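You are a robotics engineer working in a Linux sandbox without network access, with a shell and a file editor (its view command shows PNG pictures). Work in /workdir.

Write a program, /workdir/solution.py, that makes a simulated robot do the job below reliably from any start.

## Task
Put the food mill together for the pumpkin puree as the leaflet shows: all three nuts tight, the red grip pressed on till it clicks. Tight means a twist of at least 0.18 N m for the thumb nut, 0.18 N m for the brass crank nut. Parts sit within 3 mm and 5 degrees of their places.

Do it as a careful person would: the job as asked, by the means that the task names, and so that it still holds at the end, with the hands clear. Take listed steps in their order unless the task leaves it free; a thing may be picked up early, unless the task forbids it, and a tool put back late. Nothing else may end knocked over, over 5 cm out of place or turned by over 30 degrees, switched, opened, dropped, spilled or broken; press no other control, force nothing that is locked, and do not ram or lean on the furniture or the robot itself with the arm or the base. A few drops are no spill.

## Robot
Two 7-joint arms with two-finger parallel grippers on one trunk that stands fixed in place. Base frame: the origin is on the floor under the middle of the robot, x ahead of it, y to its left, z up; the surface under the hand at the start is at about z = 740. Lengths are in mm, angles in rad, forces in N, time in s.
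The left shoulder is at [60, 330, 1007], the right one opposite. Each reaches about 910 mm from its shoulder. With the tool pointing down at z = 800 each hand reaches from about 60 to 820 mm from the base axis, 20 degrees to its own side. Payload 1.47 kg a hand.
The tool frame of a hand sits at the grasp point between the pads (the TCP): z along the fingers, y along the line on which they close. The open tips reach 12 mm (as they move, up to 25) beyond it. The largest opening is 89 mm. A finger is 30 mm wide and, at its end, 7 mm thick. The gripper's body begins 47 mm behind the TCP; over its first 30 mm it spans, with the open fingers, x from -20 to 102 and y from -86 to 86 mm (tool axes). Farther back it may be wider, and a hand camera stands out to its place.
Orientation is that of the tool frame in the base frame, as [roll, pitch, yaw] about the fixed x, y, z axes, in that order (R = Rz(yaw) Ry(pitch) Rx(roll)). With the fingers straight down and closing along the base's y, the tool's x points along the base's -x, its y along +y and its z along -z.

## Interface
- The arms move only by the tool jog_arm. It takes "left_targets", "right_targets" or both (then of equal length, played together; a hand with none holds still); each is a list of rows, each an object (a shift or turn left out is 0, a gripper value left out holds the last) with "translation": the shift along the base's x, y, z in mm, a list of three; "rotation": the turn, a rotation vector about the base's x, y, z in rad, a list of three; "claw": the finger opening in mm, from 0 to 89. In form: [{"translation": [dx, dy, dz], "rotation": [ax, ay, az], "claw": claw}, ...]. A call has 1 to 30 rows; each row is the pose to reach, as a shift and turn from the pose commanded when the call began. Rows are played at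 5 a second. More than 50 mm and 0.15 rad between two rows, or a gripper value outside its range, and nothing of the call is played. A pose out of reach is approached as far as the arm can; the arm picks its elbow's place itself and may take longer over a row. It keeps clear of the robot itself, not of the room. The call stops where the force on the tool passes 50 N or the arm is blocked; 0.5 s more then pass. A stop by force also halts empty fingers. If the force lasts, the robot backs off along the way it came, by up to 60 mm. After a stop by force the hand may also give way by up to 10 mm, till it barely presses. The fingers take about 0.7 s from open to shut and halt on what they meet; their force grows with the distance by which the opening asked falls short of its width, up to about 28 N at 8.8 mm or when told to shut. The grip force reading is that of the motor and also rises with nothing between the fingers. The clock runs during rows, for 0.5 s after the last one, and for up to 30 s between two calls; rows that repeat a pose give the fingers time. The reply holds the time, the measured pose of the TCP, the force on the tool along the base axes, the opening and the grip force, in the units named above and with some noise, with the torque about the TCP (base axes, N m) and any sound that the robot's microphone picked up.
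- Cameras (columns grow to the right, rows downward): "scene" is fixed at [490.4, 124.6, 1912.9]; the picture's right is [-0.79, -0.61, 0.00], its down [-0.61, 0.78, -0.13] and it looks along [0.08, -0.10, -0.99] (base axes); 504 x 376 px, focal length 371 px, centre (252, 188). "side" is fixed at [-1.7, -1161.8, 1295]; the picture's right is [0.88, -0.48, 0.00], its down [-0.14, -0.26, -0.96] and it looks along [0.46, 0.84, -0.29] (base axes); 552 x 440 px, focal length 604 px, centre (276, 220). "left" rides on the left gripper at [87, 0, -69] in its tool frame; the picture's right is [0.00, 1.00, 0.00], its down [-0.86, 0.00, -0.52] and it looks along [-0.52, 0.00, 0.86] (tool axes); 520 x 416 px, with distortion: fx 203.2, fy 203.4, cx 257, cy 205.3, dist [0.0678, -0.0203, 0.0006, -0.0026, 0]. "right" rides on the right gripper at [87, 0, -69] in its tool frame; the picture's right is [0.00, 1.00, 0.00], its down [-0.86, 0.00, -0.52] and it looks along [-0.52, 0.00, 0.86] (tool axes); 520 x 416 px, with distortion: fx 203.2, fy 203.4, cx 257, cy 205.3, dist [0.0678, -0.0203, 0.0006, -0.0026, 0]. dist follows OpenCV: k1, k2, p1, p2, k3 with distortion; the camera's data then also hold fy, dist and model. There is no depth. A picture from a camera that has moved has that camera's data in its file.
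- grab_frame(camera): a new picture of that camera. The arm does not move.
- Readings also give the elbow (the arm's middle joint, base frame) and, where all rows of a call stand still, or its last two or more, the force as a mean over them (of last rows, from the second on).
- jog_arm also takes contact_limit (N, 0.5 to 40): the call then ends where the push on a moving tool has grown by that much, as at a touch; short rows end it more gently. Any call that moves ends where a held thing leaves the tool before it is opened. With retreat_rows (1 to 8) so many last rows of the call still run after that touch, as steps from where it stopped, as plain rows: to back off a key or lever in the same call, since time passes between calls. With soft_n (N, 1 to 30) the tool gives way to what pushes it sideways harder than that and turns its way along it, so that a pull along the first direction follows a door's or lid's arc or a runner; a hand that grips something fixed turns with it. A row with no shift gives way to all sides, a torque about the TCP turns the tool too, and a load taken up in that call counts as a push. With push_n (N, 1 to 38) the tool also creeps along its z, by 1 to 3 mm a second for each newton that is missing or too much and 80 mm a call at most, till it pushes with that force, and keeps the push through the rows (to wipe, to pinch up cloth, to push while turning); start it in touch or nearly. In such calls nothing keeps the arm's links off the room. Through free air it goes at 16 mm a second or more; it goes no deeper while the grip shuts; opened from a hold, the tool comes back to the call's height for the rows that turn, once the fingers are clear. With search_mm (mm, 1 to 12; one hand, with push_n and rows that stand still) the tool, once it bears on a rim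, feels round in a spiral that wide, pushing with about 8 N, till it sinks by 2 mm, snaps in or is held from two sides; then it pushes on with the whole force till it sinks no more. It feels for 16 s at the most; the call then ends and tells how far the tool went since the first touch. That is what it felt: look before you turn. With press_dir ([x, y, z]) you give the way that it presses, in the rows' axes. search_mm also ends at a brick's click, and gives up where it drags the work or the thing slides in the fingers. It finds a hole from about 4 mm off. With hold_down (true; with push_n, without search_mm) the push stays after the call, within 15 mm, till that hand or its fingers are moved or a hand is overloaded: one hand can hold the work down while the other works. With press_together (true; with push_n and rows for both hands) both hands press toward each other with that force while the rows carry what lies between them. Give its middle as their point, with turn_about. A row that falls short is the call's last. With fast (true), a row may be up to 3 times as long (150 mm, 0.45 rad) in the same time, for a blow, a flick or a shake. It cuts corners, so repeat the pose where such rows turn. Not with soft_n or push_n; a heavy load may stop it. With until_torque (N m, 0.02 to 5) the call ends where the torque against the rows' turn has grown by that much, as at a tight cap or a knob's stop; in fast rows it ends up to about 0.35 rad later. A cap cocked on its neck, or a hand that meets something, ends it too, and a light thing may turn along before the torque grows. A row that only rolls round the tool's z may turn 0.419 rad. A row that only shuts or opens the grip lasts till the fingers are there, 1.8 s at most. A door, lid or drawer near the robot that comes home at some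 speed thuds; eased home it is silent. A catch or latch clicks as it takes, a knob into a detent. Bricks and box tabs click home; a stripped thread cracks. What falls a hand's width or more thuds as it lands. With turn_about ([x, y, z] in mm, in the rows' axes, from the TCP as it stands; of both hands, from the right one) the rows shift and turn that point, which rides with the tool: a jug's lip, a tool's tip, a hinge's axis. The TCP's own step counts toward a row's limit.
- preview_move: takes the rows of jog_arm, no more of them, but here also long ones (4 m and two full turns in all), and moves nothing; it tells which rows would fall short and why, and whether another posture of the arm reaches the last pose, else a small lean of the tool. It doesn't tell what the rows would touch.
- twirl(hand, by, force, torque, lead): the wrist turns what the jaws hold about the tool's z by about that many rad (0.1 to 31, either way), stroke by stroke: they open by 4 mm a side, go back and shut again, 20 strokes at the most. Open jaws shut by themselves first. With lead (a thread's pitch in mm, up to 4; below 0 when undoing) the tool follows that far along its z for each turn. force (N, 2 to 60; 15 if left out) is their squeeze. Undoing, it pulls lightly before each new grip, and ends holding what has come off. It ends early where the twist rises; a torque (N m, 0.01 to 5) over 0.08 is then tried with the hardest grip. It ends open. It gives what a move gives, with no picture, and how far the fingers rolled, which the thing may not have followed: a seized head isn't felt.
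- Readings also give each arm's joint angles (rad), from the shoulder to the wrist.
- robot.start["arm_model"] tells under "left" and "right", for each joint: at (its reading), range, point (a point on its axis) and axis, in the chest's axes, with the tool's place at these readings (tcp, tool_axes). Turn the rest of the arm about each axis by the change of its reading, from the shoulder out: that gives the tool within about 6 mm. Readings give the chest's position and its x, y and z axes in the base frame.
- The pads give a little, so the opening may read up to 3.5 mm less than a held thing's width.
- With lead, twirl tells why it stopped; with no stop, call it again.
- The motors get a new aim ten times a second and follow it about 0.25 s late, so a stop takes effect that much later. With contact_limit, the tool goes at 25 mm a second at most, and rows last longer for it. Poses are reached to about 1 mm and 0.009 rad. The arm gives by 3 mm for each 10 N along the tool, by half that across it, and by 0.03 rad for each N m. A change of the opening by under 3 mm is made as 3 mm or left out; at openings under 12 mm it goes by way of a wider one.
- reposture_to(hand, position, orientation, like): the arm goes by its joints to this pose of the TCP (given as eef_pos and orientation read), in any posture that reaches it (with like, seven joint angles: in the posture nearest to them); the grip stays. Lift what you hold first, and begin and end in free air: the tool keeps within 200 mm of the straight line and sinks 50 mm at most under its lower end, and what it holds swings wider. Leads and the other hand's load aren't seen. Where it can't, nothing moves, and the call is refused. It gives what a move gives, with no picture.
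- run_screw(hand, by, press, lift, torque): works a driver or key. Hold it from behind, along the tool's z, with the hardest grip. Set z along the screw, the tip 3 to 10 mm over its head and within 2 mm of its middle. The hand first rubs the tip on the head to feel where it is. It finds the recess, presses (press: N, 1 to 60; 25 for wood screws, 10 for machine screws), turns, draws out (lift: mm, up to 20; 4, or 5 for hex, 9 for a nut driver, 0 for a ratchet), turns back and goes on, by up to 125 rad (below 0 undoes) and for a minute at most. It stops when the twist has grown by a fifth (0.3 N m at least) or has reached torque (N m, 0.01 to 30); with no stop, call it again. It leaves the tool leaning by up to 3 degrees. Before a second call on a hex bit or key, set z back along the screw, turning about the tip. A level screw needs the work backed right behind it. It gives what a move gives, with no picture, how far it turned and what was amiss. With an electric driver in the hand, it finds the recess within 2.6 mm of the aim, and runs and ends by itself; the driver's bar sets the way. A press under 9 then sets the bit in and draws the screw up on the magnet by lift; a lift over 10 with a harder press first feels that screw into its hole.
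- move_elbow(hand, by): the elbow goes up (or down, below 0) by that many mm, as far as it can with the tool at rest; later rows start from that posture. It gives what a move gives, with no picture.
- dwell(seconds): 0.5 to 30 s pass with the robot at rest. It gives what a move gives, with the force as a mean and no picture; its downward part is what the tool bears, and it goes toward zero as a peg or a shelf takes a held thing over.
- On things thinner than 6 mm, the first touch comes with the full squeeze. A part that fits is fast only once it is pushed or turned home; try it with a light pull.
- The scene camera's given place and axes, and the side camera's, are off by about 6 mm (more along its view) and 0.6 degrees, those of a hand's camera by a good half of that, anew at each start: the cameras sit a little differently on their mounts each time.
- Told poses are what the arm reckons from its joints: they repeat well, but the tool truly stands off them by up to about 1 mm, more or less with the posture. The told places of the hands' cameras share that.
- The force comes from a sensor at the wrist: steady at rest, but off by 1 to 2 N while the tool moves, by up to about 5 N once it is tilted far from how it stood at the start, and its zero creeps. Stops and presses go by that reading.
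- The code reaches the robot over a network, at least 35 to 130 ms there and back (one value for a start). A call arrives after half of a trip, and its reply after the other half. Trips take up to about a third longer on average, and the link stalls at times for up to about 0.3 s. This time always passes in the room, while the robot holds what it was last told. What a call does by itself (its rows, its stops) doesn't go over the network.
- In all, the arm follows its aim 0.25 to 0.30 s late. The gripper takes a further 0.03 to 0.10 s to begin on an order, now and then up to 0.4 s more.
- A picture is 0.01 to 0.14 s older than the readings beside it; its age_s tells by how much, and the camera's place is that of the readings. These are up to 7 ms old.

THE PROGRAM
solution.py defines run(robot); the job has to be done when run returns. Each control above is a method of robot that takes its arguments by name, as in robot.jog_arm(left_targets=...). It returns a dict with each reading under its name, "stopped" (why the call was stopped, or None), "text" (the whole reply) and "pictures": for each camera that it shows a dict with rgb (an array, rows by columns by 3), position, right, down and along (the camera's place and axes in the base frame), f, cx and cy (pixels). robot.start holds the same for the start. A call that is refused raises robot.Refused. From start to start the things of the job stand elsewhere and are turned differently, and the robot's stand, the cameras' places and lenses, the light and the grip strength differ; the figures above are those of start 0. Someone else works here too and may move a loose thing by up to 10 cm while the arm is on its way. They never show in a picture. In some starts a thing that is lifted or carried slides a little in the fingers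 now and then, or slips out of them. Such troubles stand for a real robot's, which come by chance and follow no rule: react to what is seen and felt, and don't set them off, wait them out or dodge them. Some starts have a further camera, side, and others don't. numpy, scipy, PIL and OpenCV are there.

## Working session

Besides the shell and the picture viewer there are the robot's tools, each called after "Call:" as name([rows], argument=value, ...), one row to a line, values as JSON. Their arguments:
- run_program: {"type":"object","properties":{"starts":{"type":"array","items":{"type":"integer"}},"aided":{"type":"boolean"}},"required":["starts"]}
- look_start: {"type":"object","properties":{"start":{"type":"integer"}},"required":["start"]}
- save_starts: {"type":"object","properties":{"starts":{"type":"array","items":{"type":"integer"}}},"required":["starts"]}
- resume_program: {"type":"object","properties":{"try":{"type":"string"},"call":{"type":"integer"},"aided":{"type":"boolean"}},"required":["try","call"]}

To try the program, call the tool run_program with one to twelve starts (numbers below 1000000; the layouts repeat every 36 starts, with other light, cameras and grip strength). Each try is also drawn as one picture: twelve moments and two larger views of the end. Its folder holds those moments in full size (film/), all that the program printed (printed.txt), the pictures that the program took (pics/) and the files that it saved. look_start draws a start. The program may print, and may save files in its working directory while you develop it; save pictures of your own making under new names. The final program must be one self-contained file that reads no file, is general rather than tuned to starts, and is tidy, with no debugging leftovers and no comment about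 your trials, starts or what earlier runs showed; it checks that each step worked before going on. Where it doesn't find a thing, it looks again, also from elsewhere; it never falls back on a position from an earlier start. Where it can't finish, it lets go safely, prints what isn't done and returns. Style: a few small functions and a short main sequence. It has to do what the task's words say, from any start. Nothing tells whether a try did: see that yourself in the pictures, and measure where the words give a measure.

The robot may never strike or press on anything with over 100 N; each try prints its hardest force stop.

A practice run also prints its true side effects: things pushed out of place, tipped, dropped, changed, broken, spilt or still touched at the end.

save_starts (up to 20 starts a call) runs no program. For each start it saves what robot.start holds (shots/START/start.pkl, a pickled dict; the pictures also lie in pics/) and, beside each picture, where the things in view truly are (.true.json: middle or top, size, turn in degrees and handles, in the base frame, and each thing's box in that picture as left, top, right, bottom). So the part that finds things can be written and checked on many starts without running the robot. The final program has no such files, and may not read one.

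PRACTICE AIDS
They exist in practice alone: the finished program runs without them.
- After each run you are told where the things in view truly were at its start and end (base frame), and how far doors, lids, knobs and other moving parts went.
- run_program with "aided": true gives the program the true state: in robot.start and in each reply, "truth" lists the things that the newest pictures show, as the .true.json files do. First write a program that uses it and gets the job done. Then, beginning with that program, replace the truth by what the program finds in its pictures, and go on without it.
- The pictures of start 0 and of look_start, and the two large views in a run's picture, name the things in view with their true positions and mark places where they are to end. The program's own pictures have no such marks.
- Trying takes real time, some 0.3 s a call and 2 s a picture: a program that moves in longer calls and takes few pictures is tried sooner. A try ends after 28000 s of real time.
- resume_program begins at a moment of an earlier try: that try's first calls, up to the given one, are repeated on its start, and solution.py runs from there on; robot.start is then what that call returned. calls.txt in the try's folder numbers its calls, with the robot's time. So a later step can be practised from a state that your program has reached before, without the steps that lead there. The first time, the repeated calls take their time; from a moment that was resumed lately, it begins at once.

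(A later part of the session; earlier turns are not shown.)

Call:
run_program(starts=[42,53,47,62,67,69,72,75], aided=true)

```text
start 42: the program ran to its end; ended at 394 s after 227 calls; force stops 0; side effects: ml rest is still touched; picture: runs/036_start42/film.png
truly, at the start (base frame, mm): food mill bowl middle [644.0, -46.0, 806.0], turned -91.0 degrees; sieve disc middle [423.0, 37.0, 750.0], turned -79.0 degrees; mill paddle middle [597.0, -307.0, 802.0], turned 86.0 degrees; bearing sleeve middle [490.0, -320.0, 771.0], turned -162.0 degrees; cross bar middle [615.0, 325.0, 758.0], turned 0.0 degrees; mill crank middle [688.0, 166.0, 752.0], turned -158.0 degrees; thumb nut middle [817.0, -312.0, 747.0], turned -65.0 degrees; thumb nut middle [668.0, -309.0, 755.0], turned 148.0 degrees; brass crank nut middle [485.0, -94.0, 747.0], turned -71.0 degrees; crank grip middle [650.0, 388.0, 753.0], turned 5.0 degrees; mill parts board middle [609.0, -278.0, 750.0], turned -91.0 degrees; clear panel cover middle [605.0, -445.0, 768.0], turned 0.0 degrees; ribbed rest middle [615.0, 300.0, 747.0], turned -90.0 degrees
truly, at the end (base frame, mm): food mill bowl middle [644.0, -46.0, 806.0], turned -91.0 degrees; sieve disc middle [632.0, -72.0, 784.0], turned -95.0 degrees; mill paddle middle [646.0, -73.0, 830.0], turned -92.0 degrees; bearing sleeve middle [631.0, -72.0, 830.0], turned -45.0 degrees; cross bar middle [640.0, 229.0, 743.0], turned 3.0 degrees; mill crank middle [688.0, 166.0, 752.0], turned -158.0 degrees; thumb nut middle [817.0, -312.0, 747.0], turned -65.0 degrees; thumb nut middle [668.0, -309.0, 755.0], turned 148.0 degrees; brass crank nut middle [485.0, -94.0, 747.0], turned -71.0 degrees; crank grip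 middle [650.0, 391.0, 753.0], turned 59.0 degrees; ribbed rest middle [618.0, 297.0, 747.0], turned -88.0 degrees; leaflet middle [879.0, -15.0, 873.0], turned -89.0 degrees; clear panel cover middle [605.0, -445.0, 768.0], turned 0.0 degrees; mill parts board middle [609.0, -278.0, 750.0], turned -91.0 degrees
Trying again: the cross bar slipped out of the fingers.
Trying again: the fingers do not get round the cross bar.
Trying again: the fingers do not get round the cross bar.
Trying again: the fingers do not get round the cross bar.
CRASH ^^^^^^^^^^^^^^^^^^^
  File "solution.py", line 1863, in g
    r = f(*a, **kw)
  File "solution.py", line 1572, in carry
    pick(arm, part, grasp, views, avoid)
    ~~~~^^^^^^^^^^^^^^^^^^^^^^^^^^^^^^^^
  File "solution.py", line 1869, in g
    raise RuntimeError('dev guard')
RuntimeError: dev guard

start 53: the program ran to its end; ended at 1281 s after 831 calls; force stops 0; side effects: none; picture: runs/036_start53/film.png
truly, at the start (base frame, mm): food mill bowl middle [629.0, 8.0, 806.0], turned -89.0 degrees; sieve disc middle [531.0, 215.0, 750.0], turned -100.0 degrees; mill paddle middle [575.0, -225.0, 802.0], turned -90.0 degrees; bearing sleeve middle [739.0, -344.0, 763.0], turned 80.0 degrees; cross bar middle [615.0, 375.0, 758.0], turned 0.0 degrees; mill crank middle [682.0, 449.0, 752.0], turned -138.0 degrees; thumb nut middle [476.0, -28.0, 747.0], turned -177.0 degrees; thumb nut middle [786.0, -280.0, 747.0], turned -13.0 degrees; brass crank nut middle [358.0, -188.0, 747.0], turned 117.0 degrees; crank grip middle [701.0, 252.0, 753.0], turned 106.0 degrees; mill parts board middle [615.0, -225.0, 750.0], turned -90.0 degrees; clear panel cover middle [605.0, -395.0, 768.0], turned 0.0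 degrees
truly, at the end (base frame, mm): food mill bowl middle [626.0, 8.0, 806.0], turned -89.0 degrees; sieve disc middle [613.0, -17.0, 784.0], turned -115.0 degrees; mill paddle middle [628.0, -18.0, 830.0], turned -93.0 degrees; bearing sleeve middle [614.0, -17.0, 830.0], turned 89.0 degrees; cross bar middle [614.0, -18.0, 857.0], turned -89.0 degrees; mill crank middle [615.0, -50.0, 875.0], turned -87.0 degrees; thumb nut middle [616.0, -123.0, 867.0], turned 121.0 degrees; thumb nut middle [613.0, 89.0, 867.0], turned -21.0 degrees; brass crank nut middle [613.0, -17.0, 880.0], turned 108.0 degrees; crank grip middle [617.0, -83.0, 894.0], turned 115.0 degrees; clear panel cover middle [605.0, -395.0, 768.0], turned 0.0 degrees; ribbed rest middle [616.0, 353.0, 747.0], turned -91.0 degrees
Trying again: the red grip does not go onto its seat.

start 47: the program ran to its end; ended at 1169 s after 777 calls; force stops 0; side effects: none; picture: runs/036_start47/film.png
truly, at the start (base frame, mm): food mill bowl middle [628.0, -38.0, 806.0], turned -89.0 degrees; sieve disc middle [545.0, 155.0, 750.0], turned -90.0 degrees; mill paddle middle [584.0, -306.0, 802.0], turned -53.0 degrees; bearing sleeve middle [394.0, -130.0, 763.0], turned 88.0 degrees; cross bar middle [680.0, 336.0, 758.0], turned -24.0 degrees; mill crank middle [734.0, 211.0, 752.0], turned -160.0 degrees; thumb nut middle [469.0, -174.0, 747.0], turned 41.0 degrees; thumb nut middle [801.0, -340.0, 747.0], turned -70.0 degrees; brass crank nut middle [698.0, -313.0, 755.0], turned 95.0 degrees; crank grip middle [421.0, 215.0, 753.0], turned 8.0 degrees; mill parts board middle [617.0, -284.0, 750.0], turned -88.0 degrees; clear panel cover middle [605.0, -445.0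, 768.0], turned 0.0 degrees
truly, at the end (base frame, mm): food mill bowl middle [626.0, -39.0, 806.0], turned -92.0 degrees; sieve disc middle [613.0, -62.0, 784.0], turned -127.0 degrees; mill paddle middle [628.0, -64.0, 830.0], turned -95.0 degrees; bearing sleeve middle [614.0, -63.0, 830.0], turned 78.0 degrees; cross bar middle [613.0, -64.0, 857.0], turned -92.0 degrees; mill crank middle [615.0, -96.0, 875.0], turned -88.0 degrees; thumb nut middle [610.0, -170.0, 867.0], turned 30.0 degrees; thumb nut middle [617.0, 42.0, 867.0], turned -91.0 degrees; brass crank nut middle [614.0, -64.0, 881.0], turned -170.0 degrees; crank grip middle [616.0, -130.0, 892.0], turned 79.0 degrees; clear panel cover middle [605.0, -445.0, 768.0], turned 0.0 degrees; mill parts board middle [618.0, -284.0, 750.0], turned -88.0 degrees
Trying again: the sieve disc slipped out of the fingers.
Trying again: the red grip is not seen on its seat.

start 62: the program ran to its end; ended at 1145 s after 738 calls; force stops 0; side effects: none; picture: runs/036_start62/film.png
truly, at the start (base frame, mm): food mill bowl middle [677.0, 15.0, 806.0], turned -90.0 degrees; sieve disc middle [511.0, 151.0, 750.0], turned -94.0 degrees; mill paddle middle [541.0, -249.0, 802.0], turned -116.0 degrees; bearing sleeve middle [754.0, -181.0, 771.0], turned -68.0 degrees; cross bar middle [665.0, 375.0, 758.0], turned 0.0 degrees; mill crank middle [683.0, 437.0, 752.0], turned 27.0 degrees; thumb nut middle [535.0, -50.0, 747.0], turned 177.0 degrees; thumb nut middle [896.0, -331.0, 747.0], turned 28.0 degrees; brass crank nut middle [698.0, -224.0, 755.0], turned 142.0 degrees; crank grip middle [672.0, 212.0, 753.0], turned -167.0 degrees
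truly, at the end (base frame, mm): food mill bowl middle [673.0, 13.0, 806.0], turned -95.0 degrees; sieve disc middle [659.0, -11.0, 784.0], turned -100.0 degrees; mill paddle middle [673.0, -13.0, 830.0], turned -95.0 degrees; bearing sleeve middle [658.0, -11.0, 830.0], turned -56.0 degrees; cross bar middle [659.0, -12.0, 857.0], turned -95.0 degrees; mill crank middle [656.0, -44.0, 875.0], turned -95.0 degrees; thumb nut middle [651.0, -117.0, 867.0], turned 130.0 degrees; thumb nut middle [668.0, 94.0, 867.0], turned 43.0 degrees; brass crank nut middle [658.0, -11.0, 880.0], turned -53.0 degrees; crank grip middle [653.0, -77.0, 894.0], turned 144.0 degrees
Trying again: the fingers do not get round the brass nut.
Trying again: the fingers do not get round the brass nut.

start 67: the program ran to its end; ended at 1306 s after 826 calls; force stops 0; side effects: none; picture: runs/036_start67/film.png
truly, at the start (base frame, mm): food mill bowl middle [644.0, 1.0, 806.0], turned -89.0 degrees; sieve disc middle [463.0, 203.0, 750.0], turned -100.0 degrees; mill paddle middle [395.0, -252.0, 794.0], turned -165.0 degrees; bearing sleeve middle [651.0, -229.0, 771.0], turned 13.0 degrees; cross bar middle [599.0, 373.0, 758.0], turned 1.0 degrees; mill crank middle [631.0, 455.0, 752.0], turned 89.0 degrees; thumb nut middle [732.0, -203.0, 755.0], turned 125.0 degrees; thumb nut middle [600.0, -309.0, 747.0], turned -156.0 degrees; brass crank nut middle [494.0, -68.0, 747.0], turned -13.0 degrees; crank grip middle [652.0, 207.0, 761.0], turned -85.0 degrees
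truly, at the end (base frame, mm): food mill bowl middle [639.0, 7.0, 806.0], turned -90.0 degrees; sieve disc middle [626.0, -19.0, 784.0], turned -113.0 degrees; mill paddle middle [641.0, -20.0, 830.0], turned -94.0 degrees; bearing sleeve middle [626.0, -19.0, 830.0], turned 49.0 degrees; cross bar middle [627.0, -19.0, 857.0], turned -90.0 degrees; mill crank middle [628.0, -51.0, 875.0], turned -88.0 degrees; thumb nut middle [627.0, 87.0, 867.0], turned 115.0 degrees; thumb nut middle [628.0, -125.0, 867.0], turned 113.0 degrees; brass crank nut middle [626.0, -19.0, 880.0], turned 132.0 degrees; crank grip middle [629.0, -85.0, 894.0], turned -141.0 degrees; clear panel cover middle [605.0, -395.0, 768.0], turned 0.0 degrees; ribbed rest middle [600.0, 347.0, 747.0], turned -89.0 degrees
Trying again: the red grip does not go onto its seat.

start 69: the program ran to its end; ended at 1218 s after 820 calls; force stops 0; side effects: none; picture: runs/036_start69/film.png
truly, at the start (base frame, mm): food mill bowl middle [627.0, 11.0, 806.0], turned -88.0 degrees; sieve disc middle [439.0, 145.0, 750.0], turned -114.0 degrees; mill paddle middle [539.0, -249.0, 802.0], turned -75.0 degrees; bearing sleeve middle [714.0, -308.0, 763.0], turned 66.0 degrees; cross bar middle [606.0, 370.0, 758.0], turned -1.0 degrees; mill crank middle [587.0, 447.0, 752.0], turned 39.0 degrees; thumb nut middle [705.0, -178.0, 755.0], turned -89.0 degrees; thumb nut middle [783.0, -317.0, 747.0], turned -41.0 degrees; brass crank nut middle [643.0, -307.0, 747.0], turned -17.0 degrees; crank grip middle [782.0, 260.0, 753.0], turned 2.0 degrees
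truly, at the end (base frame, mm): food mill bowl middle [620.0, 15.0, 806.0], turned -94.0 degrees; sieve disc middle [607.0, -8.0, 784.0], turned -117.0 degrees; mill paddle middle [622.0, -9.0, 830.0], turned -93.0 degrees; bearing sleeve middle [607.0, -8.0, 830.0], turned 2.0 degrees; cross bar middle [607.0, -9.0, 857.0], turned -94.0 degrees; mill crank middle [605.0, -42.0, 875.0], turned -94.0 degrees; thumb nut middle [600.0, -115.0, 867.0], turned -92.0 degrees; thumb nut middle [614.0, 96.0, 867.0], turned -43.0 degrees; brass crank nut middle [608.0, -9.0, 881.0], turned 132.0 degrees; crank grip middle [603.0, -75.0, 893.0], turned 107.0 degrees; clear panel cover middle [605.0, -395.0, 768.0], turned 0.0 degrees; ribbed rest middle [604.0, 344.0, 747.0], turned -91.0 degrees; mill parts board middle [611.0, -224.0, 750.0], turned -89.0 degrees
Trying again: the crank is not where it was.
Trying again: the red grip does not go onto its seat.

start 72: the program ran to its end; ended at 795 s after 505 calls; force stops 0; side effects: none; picture: runs/036_start72/film.png
truly, at the start (base frame, mm): food mill bowl middle [627.0, -35.0, 806.0], turned -90.0 degrees; sieve disc middle [525.0, 180.0, 750.0], turned -105.0 degrees; mill paddle middle [367.0, -205.0, 794.0], turned -109.0 degrees; bearing sleeve middle [433.0, -41.0, 763.0], turned 40.0 degrees; cross bar middle [705.0, 360.0, 758.0], turned 3.0 degrees; mill crank middle [639.0, 169.0, 752.0], turned 95.0 degrees; thumb nut middle [716.0, -316.0, 755.0], turned -76.0 degrees; thumb nut middle [423.0, -93.0, 747.0], turned -55.0 degrees; brass crank nut middle [588.0, -327.0, 755.0], turned -39.0 degrees; crank grip middle [747.0, 209.0, 753.0], turned -154.0 degrees; mill parts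 board middle [598.0, -275.0, 750.0], turned -92.0 degrees
truly, at the end (base frame, mm): food mill bowl middle [624.0, -35.0, 806.0], turned -90.0 degrees; sieve disc middle [612.0, -61.0, 784.0], turned -119.0 degrees; mill paddle middle [626.0, -61.0, 830.0], turned -90.0 degrees; bearing sleeve middle [612.0, -61.0, 830.0], turned 67.0 degrees; cross bar middle [611.0, -60.0, 857.0], turned -89.0 degrees; mill crank middle [692.0, 33.0, 749.0], turned 9.0 degrees; thumb nut middle [613.0, -167.0, 867.0], turned -159.0 degrees; thumb nut middle [611.0, 45.0, 867.0], turned -113.0 degrees; brass crank nut middle [588.0, -327.0, 755.0], turned -39.0 degrees; crank grip middle [748.0, 207.0, 753.0], turned -100.0 degrees; clear panel cover middle [605.0, -445.0, 768.0], turned 0.0 degrees; mill parts board middle [598.0, -275.0, 750.0], turned -92.0 degrees; ribbed rest middle [707.0, 332.0, 747.0], turned -88.0 degrees
Trying again: the paddle is not where it was.
Trying again: the crank slipped out of the fingers.
Trying again: the crank is not clearly seen where a hand can reach it.
Trying again: the crank is not clearly seen where a hand can reach it.
CRASH d)
    ~~~~~^^^^^^^^^^^^^^^^^^^
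  File "solution.py", line 1863, in g
    r = f(*a, **kw)
  File "solution.py", line 1569, in carry
    drag(arms, part, sweep, views)
    ~~~~^^^^^^^^^^^^^^^^^^^^^^^^^^
  File "solution.py", line 1869, in g
    raise RuntimeError('dev guard')
RuntimeError: dev guard

start 75: the program ran to its end; ended at 1094 s after 716 calls; force stops 0; side effects: none; picture: runs/036_start75/film.png
truly, at the start (base frame, mm): food mill bowl middle [614.0, 55.0, 806.0], turned -91.0 degrees; sieve disc middle [545.0, 255.0, 750.0], turned -90.0 degrees; mill paddle middle [560.0, -228.0, 802.0], turned 10.0 degrees; bearing sleeve middle [668.0, -161.0, 771.0], turned 83.0 degrees; cross bar middle [606.0, 411.0, 758.0], turned -1.0 degrees; mill crank middle [690.0, 482.0, 752.0], turned 0.0 degrees; thumb nut middle [548.0, -141.0, 755.0], turned 141.0 degrees; thumb nut middle [782.0, -203.0, 747.0], turned -8.0 degrees; brass crank nut middle [805.0, -268.0, 747.0], turned 69.0 degrees; crank grip middle [709.0, 281.0, 753.0], turned 21.0 degrees
truly, at the end (base frame, mm): food mill bowl middle [604.0, 59.0, 806.0], turned -91.0 degrees; sieve disc middle [591.0, 35.0, 784.0], turned -106.0 degrees; mill paddle middle [606.0, 34.0, 830.0], turned -92.0 degrees; bearing sleeve middle [592.0, 34.0, 830.0], turned 33.0 degrees; cross bar middle [590.0, 33.0, 857.0], turned -91.0 degrees; mill crank middle [590.0, 1.0, 875.0], turned -91.0 degrees; thumb nut middle [588.0, -73.0, 867.0], turned -119.0 degrees; thumb nut middle [594.0, 139.0, 867.0], turned -63.0 degrees; brass crank nut middle [591.0, 34.0, 881.0], turned -124.0 degrees; crank grip middle [590.0, -33.0, 893.0], turned 51.0 degrees; clear panel cover middle [605.0, -345.0, 768.0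], turned 0.0 degrees; ribbed rest middle [605.0, 386.0, 747.0], turned -91.0 degrees
Trying again: the fingers missed the brass nut.
Trying again: the red grip is not seen on its seat.
```

```bash
cd /workdir && ls runs | tail -12 && for s in 42 72 53 47 62 67 69 75; do echo == $s; grep FAILED runs/036_start$s/log.txt | uniq -w 4 | cut -c1-200; done; cat dev/ev.sh dev/seg.sh dev/lg.sh; cat dev/tr.py | head -30
```

```text
035_start49
035_start50
035_start58
035_start62
036_start42
036_start47
036_start53
036_start62
036_start67
036_start69
036_start72
036_start75
== 42
 125 t232 w529     FAILED in insert the cross bar slipped out of the fingers
 167 t303 w676     FAILED in pick the fingers do not get round the cross bar
 187 t333 w734     FAILED in pick the fingers do not get round the cross bar
 207 t363 w788     FAILED in pick the fingers do not get round the cross bar
 227 t394 w838     FAILED in pick the fingers do not get round the cross bar
== 72
  74 t143 w326     FAILED in pick the paddle is not where it was
 411 t647 w1435     FAILED in insert the crank slipped out of the fingers
 457 t721 w1563     FAILED in drag the crank is not clearly seen where a hand can reach it
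 481 t760 w1627     FAILED in drag the crank is not clearly seen where a hand can reach it
 505 t795 w1686     FAILED in drag the crank is not clearly seen where a hand can reach it
== 53
 700 t1060 w2466     FAILED in insert the red grip does not go onto its seat
== 47
  53 t110 w284     FAILED in insert the sieve disc slipped out of the fingers
 749 t1121 w2558     FAILED in insert the red grip is not seen on its seat
== 62
 444 t705 w1542     FAILED in pick the fingers do not get round the brass nut
 469 t745 w1605     FAILED in pick the fingers do not get round the brass nut
== 67
 734 t1146 w2730     FAILED in insert the red grip does not go onto its seat
== 69
 406 t612 w1437     FAILED in pick the crank is not where it was
 693 t1020 w2419     FAILED in insert the red grip does not go onto its seat
== 75
 436 t678 w1527     FAILED in pick the fingers missed the brass nut
 670 t1009 w2318     FAILED in insert the red grip is not seen on its seat
#!/bin/bash
# ev.sh RUN START from to : events only
W=${W:-150} X="refit_mill|load match|TQ|> pick|= insert|> locate|FAILED in carry${X:+|$X}" /workdir/dev/seg.sh $1 $2 $3 $4 | grep -E '^ *[0-9]+ (=|>|FAILED|REF)'
#!/bin/bash
# seg.sh RUN START from to : log without looks, repostures and tracebacks
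/workdir/dev/lg.sh $1 $2 $3 $4 | grep -E '^ *[0-9]+ t' | grep -v -E "look| rep |${X:-zzzz}" | sed -E 's/ Ey [-0-9.]+//; s/, / /g; s/\["stopped in row [0-9]+ \([a-z]+ hand\): //; s/ t[0-9]+ / /; s/refit_//'
#!/bin/bash
# lg.sh RUN START from to : compact log
awk -v a=${3:-0} -v b=${4:-99999} '($1+0>=a && $1+0<=b) || $1 !~ /^[0-9]+$/' /workdir/runs/$1_start$2/log.txt | sed -E "s/ T \[[^]]*\]//; s/ q \[[^]]*\]//; s/ +/ /g; s/\[ /[/g; s/ \]/]/g; s/the force on the tool changed by as much as was asked.*/TOUCH/; s/'contact_limit'/cl/; s/ w[0-9]+ / /" | cut -c1-${W:-200}
import pickle,sys
run,s,a,b=sys.argv[1:5]; names=sys.argv[5].split(',')
f=open(f'/workdir/runs/{run}_start{s}/views.pkl','rb'); last=None
while True:
    try: r=pickle.load(f)
    except EOFError: break
    if int(a)<=r['n']<=int(b):
        t=[(k.split()[-1],x['centre'],x['yaw'],x['tilt']) for k in r['truth'] if any(n in k for n in names) for x in r['truth'][k]]
        if t!=last: print(r['n'],r['side'],t)
        last=t
```

View /workdir/runs/036_start42/film.png

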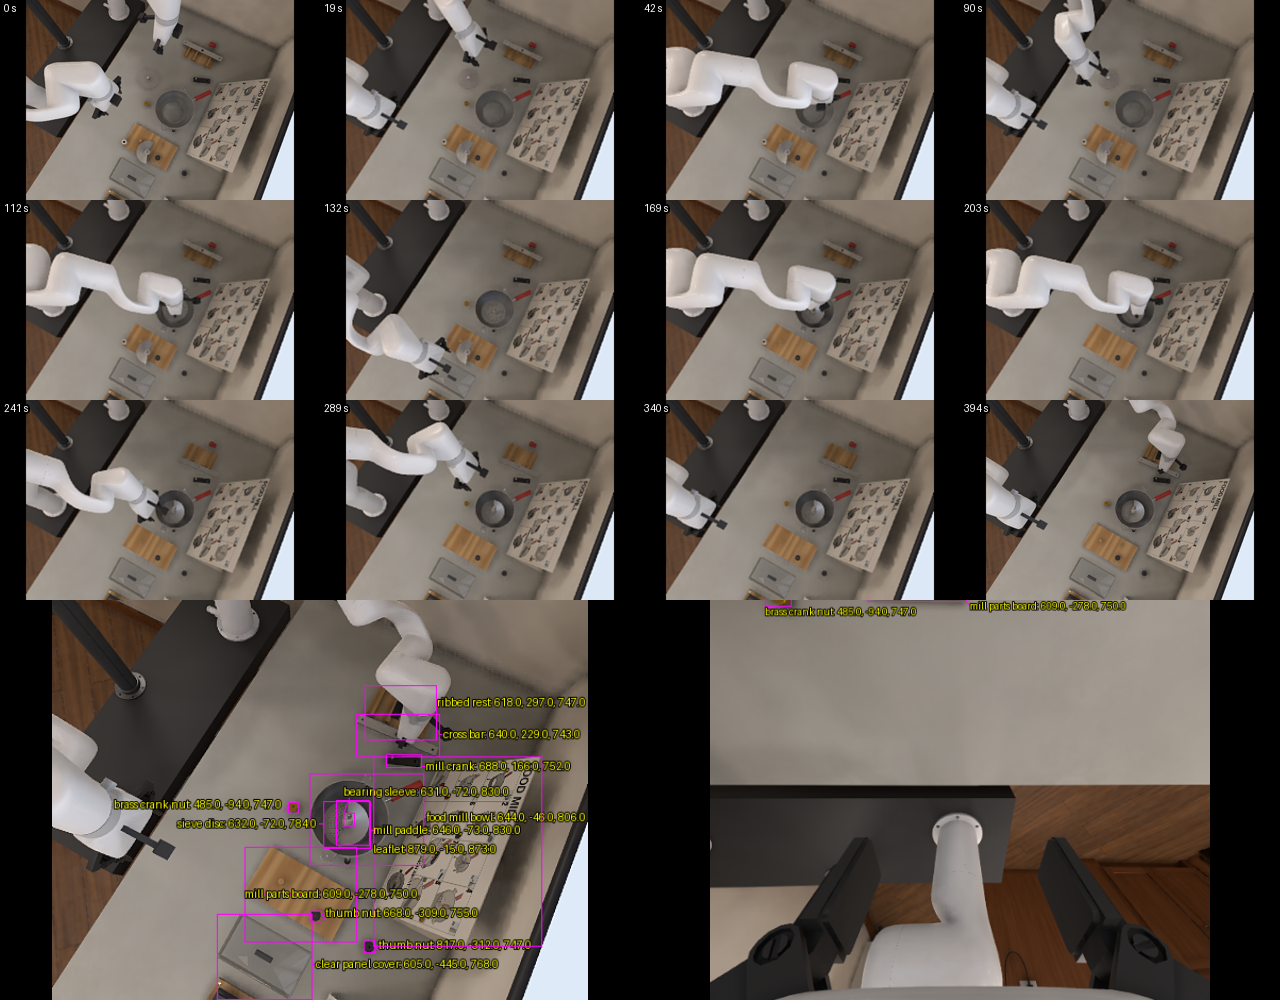

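```bash
cd /workdir && W=220 dev/seg.sh 036 42 115 190; python dev/tr.py 036 42 100 230 "cross bar,ribbed"
```

```text
 115 . l 2 [543.4 405.1 931.3] [179.8 -26.2 0.] F [0.2 -0.7 -0.1] g 88.8 
 118 = find 0.73 cross bar [614.2 325.3 756.9] y0.2 t1.3 ERR [-0.8 0.3 -1.1] (y0 t0)
 118 = settle cross bar [614.1 325.3 756.8] y0.2 t0.0 ERR [-0.9 0.3 -1.2] (y0 t0)
 118 = plan_carry 1.85 left lean 0>0 yaw 0>-91 goal [632.6 -72. 853.4]
 118 = next_carry True 1.85 tilt 0
 118 > pick cross bar
 120 . l 3 [574.2 325.3 834.] [-179.8 0.2 0.3] F [0.2 0.1 0.0] g 45.9 
 122 . l 17 {cl: 4} [574.6 326. 779.4] [179.7 0. 0.3] F [0.1 0.1 0.1] g 45.9 
 123 . l 2 [574.8 326. 779.8] [179.8 0. 0.3] F [0.5 0.5 0.9] g 28.1 
 123 = pick m0.76 gap 28.1 cross bar [614.2 325.6 756.8] y0.2 t0.0 ERR [-0.8 0.6 -1.2] (y0 t0)
 123 > insert 
 124 . l 3 [574.1 325.8 860.7] [179.7 0.1 0.3] F [0.1 0.3 -0.9] g 28.1 
 125 FAILED in insert the cross bar slipped out of the fingers
 125 FAILED in carry the cross bar slipped out of the fingers
 126 . l 4 [643.8 189.8 899.5] [179.6 0.3 -36.2] F [0.1 0.2 0.1] g 18.1 
 127 . l 2 [643.3 189.2 936.] [179.7 0.2 -36.2] F [0.2 -0.1 0.0] g 18.1 
 129 . r 4 [309.8 -329.7 1060.2] [-179.7 0. 0.2] F [0.2 0.6 0.3] g 57.2 
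 131 . r 2 [561.9 -152.2 929.6] [-179.7 -25.7 0.1] F [0.5 0.5 0.0] g 88.8 
 134 = mill True m0.56/826 bowl [643.7 -46.8 806.] y-90.9 t0.0 ERR [-0.3 -0.8 -0.] (y-91 t0)
 134 = mill True m0.42/939 bowl [643.7 -46.7 806.] y-90.9 t0.0 ERR [-0.3 -0.7 -0.] (y-91 t0)
 134 = part False m0.18/283 cross bar [632.3 -72. 856.4] y-90.9 t0.0 ERR [-7.7 -301. 113.4] (y3 t180)
 134 = sits False cross bar
 134 > locate cross bar
 135 . r 2 [562.9 7.8 955.9] [-179.9 -25.7 -0.2] F [0.1 0.5 -0.3] g 88.8 
 138 . l 2 [422.3 270.7 1000.6] [180. -24.9 -0.2] F [0.1 -0.7 0.2] g 88.8 
 146 . l 2 [502.8 41.7 1015.6] [179.8 -26.2 0.] F [0.3 -0.6 -0.2] g 88.8 
 149 . r 2 [422.1 -271.6 1000.] [-179.9 -25.1 -0.1] F [0.1 0.8 0.5] g 88.8 
 156 = find 0.62 cross bar [638.3 228.5 741.8] y3.2 t2.2 ERR [-1.7 -0.5 -1.2] (y3 t180)
 156 = find 0.52 crank [687.6 166.6 748.6] y-157.5 t1.3 ERR [-0.4 0.6 -3.4] (y-158 t0)
 156 = find 0.56 red grip [649. 391.3 751.4] y10.6 t81.1 ERR [-1. 0.3 -1.6] (y59 t84)
 156 = find 0.72 brass nut [485.8 -93.4 745.3] y1.5 t4.7 ERR [0.8 0.6 -1.7] (y-71 t0)
 156 = find 0.71 first thumb nut [817. -311.8 745.1] y-4.5 t2.1 ERR [0. 0.2 -1.9] (y-65 t0)
 156 = find 0.68 second thumb nut [668.1 -309.6 753.4] y4.2 t2.1 ERR [0.1 -0.6 -1.6] (y148 t0)
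 157 . r 2 [502.6 -41. 1015.1] [-179.9 -26.2 0.] F [0.0 0.8 0.0] g 88.8 
 160 . l 2 [568.8 307.9 929.9] [-180. -26.2 0.1] F [0.2 -0.6 -0.3] g 88.8 
 163 = find 0.73 cross bar [638.8 229.2 742.] y3.2 t0.5 ERR [-1.2 0.2 -1.] (y3 t180)
 163 = settle cross bar [638.6 229.2 743.] y3.2 t0.0 ERR [-1.4 0.2 0.] (y3 t180)
 163 = plan_carry 2.13 left lean 0>0 yaw 3>-91 goal [632.3 -72. 853.4]
 163 = next_carry True 2.13 tilt 0
 163 > pick cross bar
 165 . l 3 [598.9 227.2 820.] [-179.9 0.3 3.5] F [0.3 0.1 -0.1] g 45.9 
 167 . l 17 {cl: 4} [598.6 226.7 777.9] [-179.8 0.3 3.5] F [0.1 0.3 0.4] g 45.9 TOUCH
 167 FAILED in pick the fingers do not get round the cross bar
 167 FAILED in carry the fingers do not get round the cross bar
 168 . l 4 [598.5 226.9 778.] [180. -0.4 3.] F [0.2 0.2 -0.1] g 64.0 
 169 . l 3 [598.4 226.9 860.3] [180. -0.4 3.] F [0.4 0.2 0.1] g 64.0 
 171 . r 4 [310. -329.9 1060.2] [-179.9 -0.1 0.1] F [0.2 0.8 0.4] g 88.8 
 173 . r 2 [561.9 -152.3 929.7] [179.7 -25.9 0.] F [0.2 0.9 0.1] g 88.8 
 176 = mill True m0.61/811 bowl [644. -47. 806.] y-91.0 t0.0 ERR [-0. -1. -0.] (y-91 t0)
 176 > locate cross bar
 177 . r 2 [562.3 7.6 956.6] [-179.9 -25.6 0.] F [0.4 0.7 -0.3] g 88.8 
 180 . l 2 [567.8 309.4 929.7] [180. -25.7 0.] F [0.2 -0.6 -0.2] g 88.8 
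 183 = find 0.73 cross bar [638.8 229.2 742.1] y3.2 t0.5 ERR [-1.2 0.2 -0.9] (y3 t180)
 183 = settle cross bar [638.6 229.2 743.] y3.2 t0.0 ERR [-1.4 0.2 0.] (y3 t180)
 183 = plan_carry 2.20 left lean 0>0 yaw 3>89 goal [632.5 -72.3 853.4]
 183 = next_carry True 2.20 tilt 0
 183 > pick cross bar
 185 . l 3 [678. 231.1 820.1] [-179.8 0.2 3.2] F [0.2 0.2 -0.2] g 38.1 
 187 . l 17 {cl: 4} [678.6 230.9 778.6] [-179.7 0.1 3.2] F [0.2 0.3 0.4] g 38.1 TOUCH
 187 FAILED in pick the fingers do not get round the cross bar
 187 FAILED in carry the fingers do not get round the cross bar
 188 . l 4 [679. 231.9 778.9] [-179.9 0. 3.2] F [0.4 0.3 -0.1] g 55.9 
 189 . l 3 [679. 231.5 860.2] [-179.9 0. 3.2] F [0.2 0.0 -0.1] g 55.9 
101 right [('bar', [615.0, 325.0, 758.0], 0.0, 0), ('rest', [615.0, 300.0, 747.0], -90.0, 0)]
132 right [('bar', [640.0, 229.0, 743.0], 3.0, 180), ('rest', [616.0, 297.0, 747.0], -88.0, 0)]
174 right [('bar', [640.0, 229.0, 743.0], 3.0, 180), ('rest', [618.0, 297.0, 747.0], -88.0, 0)]
214 right [('bar', [640.0, 229.0, 743.0], 3.0, 180), ('rest', [617.0, 297.0, 747.0], -88.0, 0)]
```

```bash
cd /workdir && cat src/50_plan.py
```

```text
# ---------------------------------------------------------------- planning

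APPROACH = shift(z=-55)
NOTCH = 0.133           # the turn between the poses of an arc


@dataclass
class Hold:
    """The ways to grip a part."""
    width: float
    zone: tuple                     # the stretch of its z that the pads are to bear on
    levels: tuple                   # how high over its bottom the fingers may end
    pitches: range                  # how far the fingers may lean off its z, in degrees
    spins: tuple = tuple(around(24))
    offsets: tuple = (0,)           # along its x
    twins: tuple = (np.eye(4),)     # the ways round that serve alike

    @property
    def opening(self):
        return round(self.width + 18)

    @property
    def tips(self):
        """Where the open fingers end, in the tool's frame."""
        return [(0, side * self.opening / 2, fingertip(self.opening)) for side in (-1, 1)]

    @property
    def spare(self):
        """How far short of a grasp the fingers may stop."""
        return np.clip(self.zone[1] - self.levels[0] - 4, 2.2, 7)

    def grasp(self, level, pitch, spin=0.0, offset=0.0):
        """A tool pose in the part's frame."""
        hand = hand_pose((offset, 0, 0), spin, radians(pitch)) @ shift(z=9 - fingertip(self.width))
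        return shift(z=level - self.lowest(hand, round(self.width))) @ hand

    @staticmethod
    def lowest(hand, gap):
        return min(apply(hand, pad.corners)[:, 2].min() for pad in hand_shape(gap)[:2])

    def grasps(self, pose, floor, overturned=False):
        """The grasps of the part at this pose that keep off the floor, and how poorly each of them bears."""
        twins, pitches = self.twins, self.pitches
        if overturned:
            twins, pitches = [shift(z=sum(self.zone)) @ DOWN], range(-120, 121, 8)
        for twin, level, pitch, spin, offset in product(twins, self.levels, pitches, self.spins, self.offsets):
            hand = pose @ twin @ self.grasp(level, pitch, spin, offset)
            up = UP - hand[:3, 1] * hand[2, 1]
            if hand[2, 2] > 0 or up[2] < 0.3:
                continue
            lowest = min(self.lowest(hand, gap) for gap in (round(self.width), self.opening))
            grasp = inv(pose) @ shift(*up / up[2] * max(floor + 0.8 - lowest, 0)) @ hand
            x, _, z = apply(inv(grasp) @ twin, np.linspace((offset, 0, self.zone[0]), (offset, 0, self.zone[1]), 20)).T
            bears = np.mean((abs(x) < 14) & (abs(fingertip(self.width) - 12.5 - z) < 12))
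            poorly = max(1 - bears * max(np.ptp(self.zone) / 9, 1), 0)
            if poorly < 0.6:
                yield grasp, 2 * poorly + 0.004 * abs(offset - self.offsets[0])


@dataclass
class Seat:
    """Where a part goes."""
    host: Thing
    x: float                        # along the host's x
    height: float                   # of its bottom over the table
    entry: float                    # how far above that it first meets the mill
    spins: tuple = tuple(around(24))
    travel: float = 0               # how far it goes down when it is fastened
    rock: float = 0                 # how far it has to be rocked to pass the shoulder of the shaft

    @property
    def home(self):
        return shift(z=-self.travel) @ self.pose

    @property
    def pose(self):
        base = (BOWL if self.host is PADDLE and BAR.mounted else self.host).pose        # the bar centres the shaft
        x, y, _ = apply(base, (self.x, 0, TABLE + self.height + self.entry - base[2, 3]))
        return shift(x, y, TABLE + self.height) @ turn(z=twist(self.host.pose))


NUT_HOLD = Hold(25.2, (5, 15), (2.5, -1), range(-120, 121, 8))
PIN_HOLD = Hold(8, (12, 25), (13,), range(48, 81, 8), offsets=(PIN,))
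HOLDS = {DISC: Hold(18, (5, 21), (10, 6), range(-24, 25, 8)),
         PADDLE: Hold(11.6, (62, 87), (62,), range(-24, 49, 8)),
         SLEEVE: Hold(22, (20, 47), (28, 18), range(-88, 89, 8), twins=(np.eye(4), shift(z=47) @ DOWN)),
         BAR: Hold(28, (0, 6), (0.8,), range(-15, 16, 5), (0, pi), (0, -20, 20, -40, 40)),
         CRANK: Hold(24, (0, 10), (2,), range(-24, 25, 8), (0, pi), (30, 18, 42, 6, 54)),
         GRIP: Hold(27.6, (28, 38), (20,), range(-120, 121, 8)),
         **dict.fromkeys((*THUMB_NUTS, BRASS_NUT), NUT_HOLD)}
SEATS = {DISC: Seat(BOWL, 0, 33, 0),
         PADDLE: Seat(DISC, 0, 36.3, 18, (0,)),
         SLEEVE: Seat(PADDLE, 0, 66, 78, rock=0.12),
         BAR: Seat(BOWL, 0, 113.4, 31, (0, pi), rock=0.18),
         THUMB_NUTS[0]: Seat(BOWL, STUD, 126.8, 5, travel=6.8),
         THUMB_NUTS[1]: Seat(BOWL, -STUD, 126.8, 5, travel=6.8),
         CRANK: Seat(PADDLE, 0, 123.5, 21, (0,)),
         BRASS_NUT: Seat(PADDLE, 0, 139, 5, travel=5.5),
         GRIP: Seat(CRANK, PIN, 135, 13.5, travel=1.5)}


def effort(arm, poses, ground, gap, rise=0.0):
    """How awkward each tool pose is; infinite where it or the pose so much above is out of reach, or it hits something."""
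    lean, outward = tilt(poses @ DOWN), arm.outward(poses)
    roll = abs(wrap(twist(poses @ DOWN) - outward))
    sideways = sin(lean) * sin(heading(poses[:, :3, 2]) - outward)
    stretch = np.maximum(arm.stretch(poses), arm.stretch(shift(z=rise) @ poses))
    cost = (0.3 * lean + 0.6 * lean ** 2 + 0.4 * sideways ** 2 + 0.03 * roll ** 2 + np.maximum(-poses[:, 2, 0], 0)
            + 0.2 * stretch / REACH + 0.03 * np.maximum(stretch + 8 - REACH, 0)
            + np.maximum(-arm.wrist(poses)[:, 1] / arm.shoulder[1], 0) + 6 * np.maximum(arm.fold(poses) + 0.1 - FOLD, 0))
    able = ((stretch < REACH) & (roll < 2.45) & (lean < 1.55) & (norm(arm.wrist(poses)[:, :2], axis=1) > 230)
            & (poses[:, 1, 3] / arm.shoulder[1] > -0.7))
    if able.any():
        pads, rest = (apply(poses[able], points) for points in hand_points(gap))
        wrist = (poses[able, :3, 3] - 247 * poses[able, :3, 2] - np.outer(45 + 76 * sin(lean[able]), UP))[:, None]
        rest = np.hstack([rest, wrist + [(x, y, 0) for x, y in product((-25, 0, 25), repeat=2)]])
        hits, close, near = (overlap > 0 for overlap in ground.overlaps(np.hstack([pads, rest])))
        low = rest[:, len(hand_points(gap)[1]) // 8:, 2].min(1) - TABLE
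        room = np.minimum(low - 10, arm.room(poses[able], hand_points(gap)[1]))
        cost[able] += np.where(hits | (room < 8), np.inf, close + 0.3 * near + np.maximum(1 - room / 40, 0))
    return np.where(able, cost, np.inf)


def plan_carry(arms, part, start, goals, rise, sweep, avoid=()):
    """The cheapest way to take the part from start to one of the goals: its cost, the arm, the grasp and the goal.

    Grasps with a fingertip near one of the places in avoid are shunned.
    """
    hold, ground, undercut, best = HOLDS[part], Ground(known(part)), Undercut(known(part)), (np.inf,)
    floor = max(apply(start, part.points)[:, 2].min(), TABLE)
    options = list(hold.grasps(start, floor, part.overturned(start)))
    if not options:
        return best
    grasps, costs = map(np.array, zip(*options))
    hands, goals = start @ grasps, np.concatenate([goals @ twin for twin in hold.twins])
    costs += sweep.clutter(apply(hands, hand_points(hold.opening)[0]), floor)
    costs += sum(2 * np.exp(-(norm(apply(hands, hold.tips) - place, axis=2).min(1) / 10) ** 2) for place in avoid)
    for arm in arms:
        picks = costs + np.maximum(effort(arm, hands, undercut, hold.opening, 40),
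                                   effort(arm, hands @ APPROACH, ground, hold.opening, 40))
        for index in picks.argsort():
            if picks[index] >= best[0]:
                break
            ends = goals @ grasps[index]
            totals = (picks[index] + effort(arm, ends, ground, hold.opening, rise)
                      + 0.02 * np.maximum(arm.stretch(ends) + 25 + 100 * SEATS[part].rock - REACH, 0))
            if totals.min() < best[0]:
                best = totals.min(), arm, grasps[index], goals[totals.argmin()]
    return best


def free_spot(part, attitude, sweep):
    """The shift to where, within reach of both arms, the table has most room for the part in this attitude."""
    spots = np.array([shift(x, y) for x, y in product(range(420, 561, 15), range(-180, 181, 15))])
    room = np.array([(r * cos(a), r * sin(a), TABLE) for r in range(0, 50, 4) for a in around(48)])
    covered = apply(spots, np.vstack([room, apply(rest(part, attitude), part.points[::4])]) * (1, 1, 0) + TABLE * UP)
    costs = (10 * (Ground(known(part)).overlaps(covered)[-1] > 0) + sweep.clutter(covered, TABLE)
             + norm(spots[:, :2, 3] - (470, 0), axis=1) / 1500)
    return spots[costs.argmin()]


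def stopovers(part, sweep):
    """For each way that the part can be put down, its poses on a free spot."""
    standing = [] if part is GRIP else [turn(z=twist(SEATS[part].pose))]
    lying = ([shift(*-part.pose[:3, 3]) @ part.pose] if part.overturned(part.pose)
             else [turn(y=radians(tip)) for tip in part.rests if tip > 80])
    for attitude in standing + [turn(z=toward) @ way for way in lying for toward in around(8)]:
        yield free_spot(part, attitude, sweep) @ np.array([rest(part, attitude @ turn(z=spin)) for spin in SEATS[part].spins])


def rightings(part, sweep):
    """Poses on a free spot that one grasp can give an overturned part, and from which it topples to a usual rest."""
    ways = {CRANK: [(70, 0), (70, pi)], PADDLE: [(32, -1.5), (8, 1.6)]}.get(part, product([100], around(24)))
    poses = [rest(part, turn(z=toward) @ turn(y=radians(tip)) @ turn(z=spin)) for tip, spin in ways for toward in around(12)]
    return free_spot(part, np.eye(4), sweep) @ np.array(poses)


def plan_drag(arms, part, sweep):
    """The best way to draw the part back with shut fingertips on its top: the cost, the arm and the tool's two poses.

    A part on its side is best drawn toward its bottom, on which it may then land.
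    """
    points, ground, plans = apply(part.pose, part.points), Ground(known(part)), []
    top = shift(*points[points[:, 2] > points[:, 2].max() - 3].mean(0))
    for arm, yaw in product(arms, around(24)):
        back = shift(-50 * cos(yaw), -50 * sin(yaw))
        hands = np.array([top @ turn(z=yaw) @ hand_pose((4, 0, 0), 0, lean) @ shift(15, 0, -fingertip(0))
                          for lean in radians(range(8, 65, 8))])
        costs = (np.maximum(effort(arm, hands, ground, 0, 30), effort(arm, back @ hands, ground, 0, 30))
                 + back[:3, 3] @ part.pose[:3, 2] / 30
                 + sweep.clutter(apply(back, points), TABLE) + 5 * (ground.overlaps(apply(back, points))[0] > 0))
        plans += [(cost, arm, hand, back @ hand) for cost, hand in zip(costs, hands)]
    return min(plans, key=lambda plan: plan[0])


def turning_arc(arm, nut, ground):
    """The best run of free tool poses that grip the nut and go clockwise round it; and its worth."""
    base, best = shift(*SEATS[nut].home[:3, 3]), (0, None)
    for pitch in range(0, 33, 8):
        poses = np.array([base @ NUT_HOLD.grasp(3.5, pitch, arm.outward(base) + a) for a in np.arange(2.39, -2.4, -NOTCH)])
        blocked = effort(arm, poses, ground, NUT_HOLD.opening, 35) > 1.5
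        for run in np.split(np.arange(len(poses)), np.flatnonzero(np.diff(blocked)) + 1):
            worth = np.sqrt(len(run)) * (1.3 if pitch == 0 else 1 - pitch / 100)
            if not blocked[run[0]] and len(run) > 4 and worth > best[0]:
                best = worth, poses[run]
    return best


def plan_steadying(arms):
    """Which arm holds the crank by its pin, with which grasp, and the arc on which the other one turns the brass nut."""
    hands = np.array([CRANK.pose @ grasp for grasp, _ in PIN_HOLD.grasps(CRANK.pose, TABLE)])
    ground, best = Ground(known()), (-np.inf,)
    for arm in arms:
        costs = np.maximum(*(effort(arm, hands @ back, ground, 30, 40) for back in (np.eye(4), APPROACH)))
        fair = costs < costs.min() + 1.5
        for hand, cost in zip(hands[fair], costs[fair]):
            body = apply(hand, np.vstack([block.skin(5) for block in hand_shape(30)]))
            worth, arc = turning_arc(arm.other, BRASS_NUT, Ground(known(BRASS_NUT), body + (0, 0, 6)))
            if worth and min(worth, 5) - cost > best[0]:
                best = min(worth, 5) - cost, arm, inv(CRANK.pose) @ hand, arc
    return best[1:]
```

```bash
cd /workdir && W=200 dev/seg.sh 036 72 395 482; python dev/tr.py 036 72 380 505 "crank,bowl" | cut -c1-250; cat dev/v2.py | head -40
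```

```text
 395 . r 2 [540.9 -140.2 943.3] [-179.6 -25.9 -0.1] F [0.6 0.3 -0.5] g 88.7 
 398 = mill True m0.63/922 bowl [623.9 -35.6 806.] y-89.7 t0.0 ERR [-0.1 -0.6 -0.] (y-90 t0)
 398 = part True m0.60/278 paddle [629. -61.4 828.8] y-90.3 t0.5 ERR [3. -0.4 -1.2] (y-90 t0)
 398 > locate crank
 399 . r 2 [541.3 19.5 966.7] [-179.9 -25.7 0.] F [0.5 0.4 -0.5] g 88.7 
 402 . l 2 [568.4 249.6 943.8] [-180. -26.2 0.1] F [0.6 -0.2 0.3] g 88.7 
 405 = find 0.69 crank [638.1 169.7 750.8] y94.8 t1.2 ERR [-0.9 0.7 -1.2] (y95 t0)
 405 = settle crank [638.1 169.6 752.5] y95.0 t0.0 ERR [-0.9 0.6 0.5] (y95 t0)
 405 = plan_carry 1.75 left lean 0>0 yaw 95>-90 goal [613. -61.1 863.5]
 405 = next_carry True 1.75 tilt 0
 405 > pick crank
 407 . l 2 [640.2 141.7 821.9] [-179.9 0. 94.6] F [0.5 -0.2 0.0] g 41.5 
 409 . l 17 {cl: 4} [640. 142.5 766.9] [-179.8 0. 95.1] F [0.7 -0.2 0.1] g 41.5 
 410 . l 2 [640. 142.5 767.1] [-179.8 0. 95.1] F [0.7 -0.3 0.3] g 24.1 
 410 = pick m0.62 gap 24.1 crank [638.1 169.4 752.5] y95.0 t0.0 ERR [-0.9 0.4 0.5] (y95 t0)
 410 > insert 
 411 . l 4 [640.1 142.7 862.3] [-179.9 0. 95.1] F [0.5 -0.3 -0.1] g 0.0 ['stopped in row 4 (left hand): the held thing left the tool; the commanded pose is now the measured one']
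 411 FAILED in insert the crank slipped out of the fingers
 411 FAILED in carry the crank slipped out of the fingers
 412 . l 4 [640. 142.7 862.1] [-179.8 0. 95.1] F [0.5 -0.5 -0.2] g 18.0 
 413 . l 2 [639.9 142.9 895.3] [-179.9 0. 95.1] F [0.5 0.0 0.1] g 18.0 
 415 . r 4 [310.3 -330. 1060.1] [179.9 -0.2 0.] F [0.5 0.3 -0.2] g 88.7 
 417 . r 2 [544.1 -140.3 944.] [180. -25.9 0.4] F [0.6 0.4 -0.5] g 88.7 
 420 = mill True m0.63/927 bowl [623.9 -35.6 806.] y-89.7 t0.0 ERR [-0.1 -0.6 -0.] (y-90 t0)
 420 = mill True m0.63/894 bowl [623.9 -35.6 806.] y-89.7 t0.0 ERR [-0.1 -0.6 -0.] (y-90 t0)
 420 = part False m0.32/260 crank [612.9 -94.2 876.] y-90.3 t0.0 ERR [-79.1 -127.2 127.] (y9 t120)
 420 = sits False crank
 424 = mill True m0.63/927 bowl [623.8 -35.5 806.] y-89.7 t0.0 ERR [-0.2 -0.5 -0.] (y-90 t0)
 424 = part True m0.61/276 paddle [629. -61.4 828.4] y-90.4 t0.5 ERR [3. -0.4 -1.6] (y-90 t0)
 424 > locate crank
 425 . r 2 [543. -141. 973.] [-179.8 -25.7 -0.1] F [0.8 0.1 -0.6] g 88.7 
 428 . l 2 [422.8 271.7 999.7] [179.8 -25. 0.] F [0.6 -0.1 -0.1] g 88.7 
 436 . l 2 [502.9 42.2 1015.5] [180. -26.4 -0.2] F [0.3 -0.3 0.2] g 88.7 
 439 . r 2 [422.3 -272.3 1000.1] [-179.7 -25.2 -0.2] F [0.6 0.2 -0.4] g 88.7 
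 446 = find 0.54 crank [690.7 32.5 747.] y-170.9 t116.6 ERR [-1.3 -0.5 -2.] (y9 t120)
 446 = find 0.51 red grip [745.3 206.8 750.1] y10.6 t88.2 ERR [-2.7 -0.2 -2.9] (y-100 t84)
 446 = find 0.68 brass nut [588.6 -327.9 753.7] y1.0 t3.9 ERR [0.6 -0.9 -1.3] (y-39 t0)
 447 . r 2 [502.7 -41.9 1014.4] [179.9 -26.3 0.2] F [0.6 0.3 -0.5] g 88.7 
 450 . l 2 [619.8 118.9 943.8] [179.9 -26. 0.1] F [0.5 -0.1 0.3] g 88.7 
 453 = find 0.39 crank [690.8 33.2 746.9] y8.9 t120.0 ERR [-1.2 0.2 -2.1] (y9 t120)
 453 = settle crank [690.8 33.2 749.9] y8.9 t120.0 ERR [-1.2 0.2 0.9] (y9 t120)
 453 = plan_carry none
 457 = plan_carry none
 457 = plan_carry none
 457 = plan_carry none
 457 = plan_carry none
 457 = plan_carry none
 457 = plan_carry none
 457 = plan_carry none
 457 = plan_carry none
 457 = plan_carry none
 457 = plan_carry none
 457 = next_carry False
 457 > drag 
 457 = plan_drag inf left lean 8 yaw 0
 457 FAILED in drag the crank is not clearly seen where a hand can reach it
 457 FAILED in carry the crank is not clearly seen where a hand can reach it
 458 . l 4 [400.4 79.9 943.7] [-179.9 -25.8 -0.2] F [0.5 -0.3 0.3] g 88.7 
 459 . l 2 [399.6 79.8 976.7] [-179.9 -25.8 -0.3] F [0.5 -0.1 0.0] g 88.7 
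 461 . r 4 [310.1 -330. 1060.2] [179.9 0. 0.1] F [0.6 0.0 -0.1] g 88.7 
 463 . r 2 [542.2 -141.8 943.3] [-179.6 -26.3 -0.2] F [0.8 0.1 -0.1] g 88.7 
 466 = mill True m0.64/927 bowl [623.9 -35.6 806.] y-89.7 t0.0 ERR [-0.1 -0.6 -0.] (y-90 t0)
 470 = mill True m0.61/932 bowl [624. -35.6 806.] y-89.6 t0.0 ERR [-0. -0.6 -0.] (y-90 t0)
 470 = part True m0.62/275 paddle [629.2 -61.5 828.] y-90.4 t0.3 ERR [3.2 -0.5 -2.] (y-90 t0)
 470 > locate crank
 471 . r 2 [542.7 -140.9 971.6] [179.9 -25.6 0.1] F [0.6 0.1 -0.3] g 88.7 
 474 . l 2 [620.4 118.5 942.9] [179.9 -25.8 0.] F [0.2 -0.4 0.3] g 88.7 
 477 = find 0.40 crank [690.7 33.3 747.1] y9.2 t119.5 ERR [-1.3 0.3 -1.9] (y9 t120)
 477 = settle crank [690.7 33.3 749.7] y9.2 t119.5 ERR [-1.3 0.3 0.7] (y9 t120)
 477 = plan_carry none
 481 = plan_carry none
 481 = plan_carry none
 481 = plan_carry none
 481 = plan_carry none
 481 = plan_carry none
 481 = plan_carry none
 481 = plan_carry none
 481 = plan_carry none
 481 = plan_carry none
 481 = plan_carry none
 481 = next_carry False
 481 > drag 
 481 = plan_drag inf left lean 8 yaw 0
 481 FAILED in drag the crank is not clearly seen where a hand can reach it
 481 FAILED in carry the crank is not clearly seen where a hand can reach it
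 482 . l 4 [399.8 79.9 942.8] [179.8 -25.5 0.1] F [0.5 -0.1 0.0] g 88.7 
391 left [('nut', [588.0, -327.0, 755.0], -39.0, 0), ('grip', [748.0, 207.0, 753.0], -100.0, 84), ('crank', [639.0, 169.0, 752.0], 95.0, 0), ('bowl', [624.0, -35.0, 806.0], -90.0, 0)]
418 right [('nut', [588.0, -327.0, 755.0], -39.0, 0), ('grip', [748.0, 207.0, 753.0], -100.0, 84), ('crank', [692.0, 33.0, 749.0], 9.0, 120), ('bowl', [624.0, -35.0, 806.0], -90.0, 0)]
exec(open('/workdir/dev/lib.py').read())
# v2.py run:start:n:name:size ...  (crop round the thing's true place)
NM={'BOWL':'food mill bowl','DISC':'sieve disc','PADDLE':'mill paddle','BAR':'cross bar','CRANK':'mill crank','GRIP':'crank grip','BRASS_NUT':'brass crank nut','SLEEVE':'bearing sleeve','0':'thumb nut','1':'thumb nut'}
ims=[]
for a in sys.argv[1:]:
    run,s,n,name,size=a.split(':'); n=int(n); size=float(size)
    v=views_of(run,s,[n])[n]; restore(v)
    if ',' in name: c=np.array(eval(name),float); t=None
    else:
        t=globals()[name] if name in globals() else THUMB_NUTS[int(name)]
        T=v.rec['truth'][NM[name]]; c=np.array(min(T,key=lambda x:norm(np.array(x['centre'])-(t.place if t.pose is not None else 0)))['centre'])
    u=v.project(c); k=400/size; A=np.array([[k,0,200-u[0]*k],[0,k,200-u[1]*k]])
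    im=cv2.warpAffine(v.lens['rgb'][...,::-1],A,(400,400),flags=cv2.INTER_CUBIC)
    if t is not None and t.pose is not None:
        for q in v.project(apply(t.pose,shown_edges(t,t.pose,v,known(t))[:,:3]))*k+A[:,2]: cv2.circle(im,tuple(np.round(q*8).astype(int)),8,(0,255,0),-1,cv2.LINE_AA,3)
    cv2.putText(im,a,(5,15),0,.5,(0,255,255)); ims.append(im)
sheet(ims,min(len(ims),3))
```

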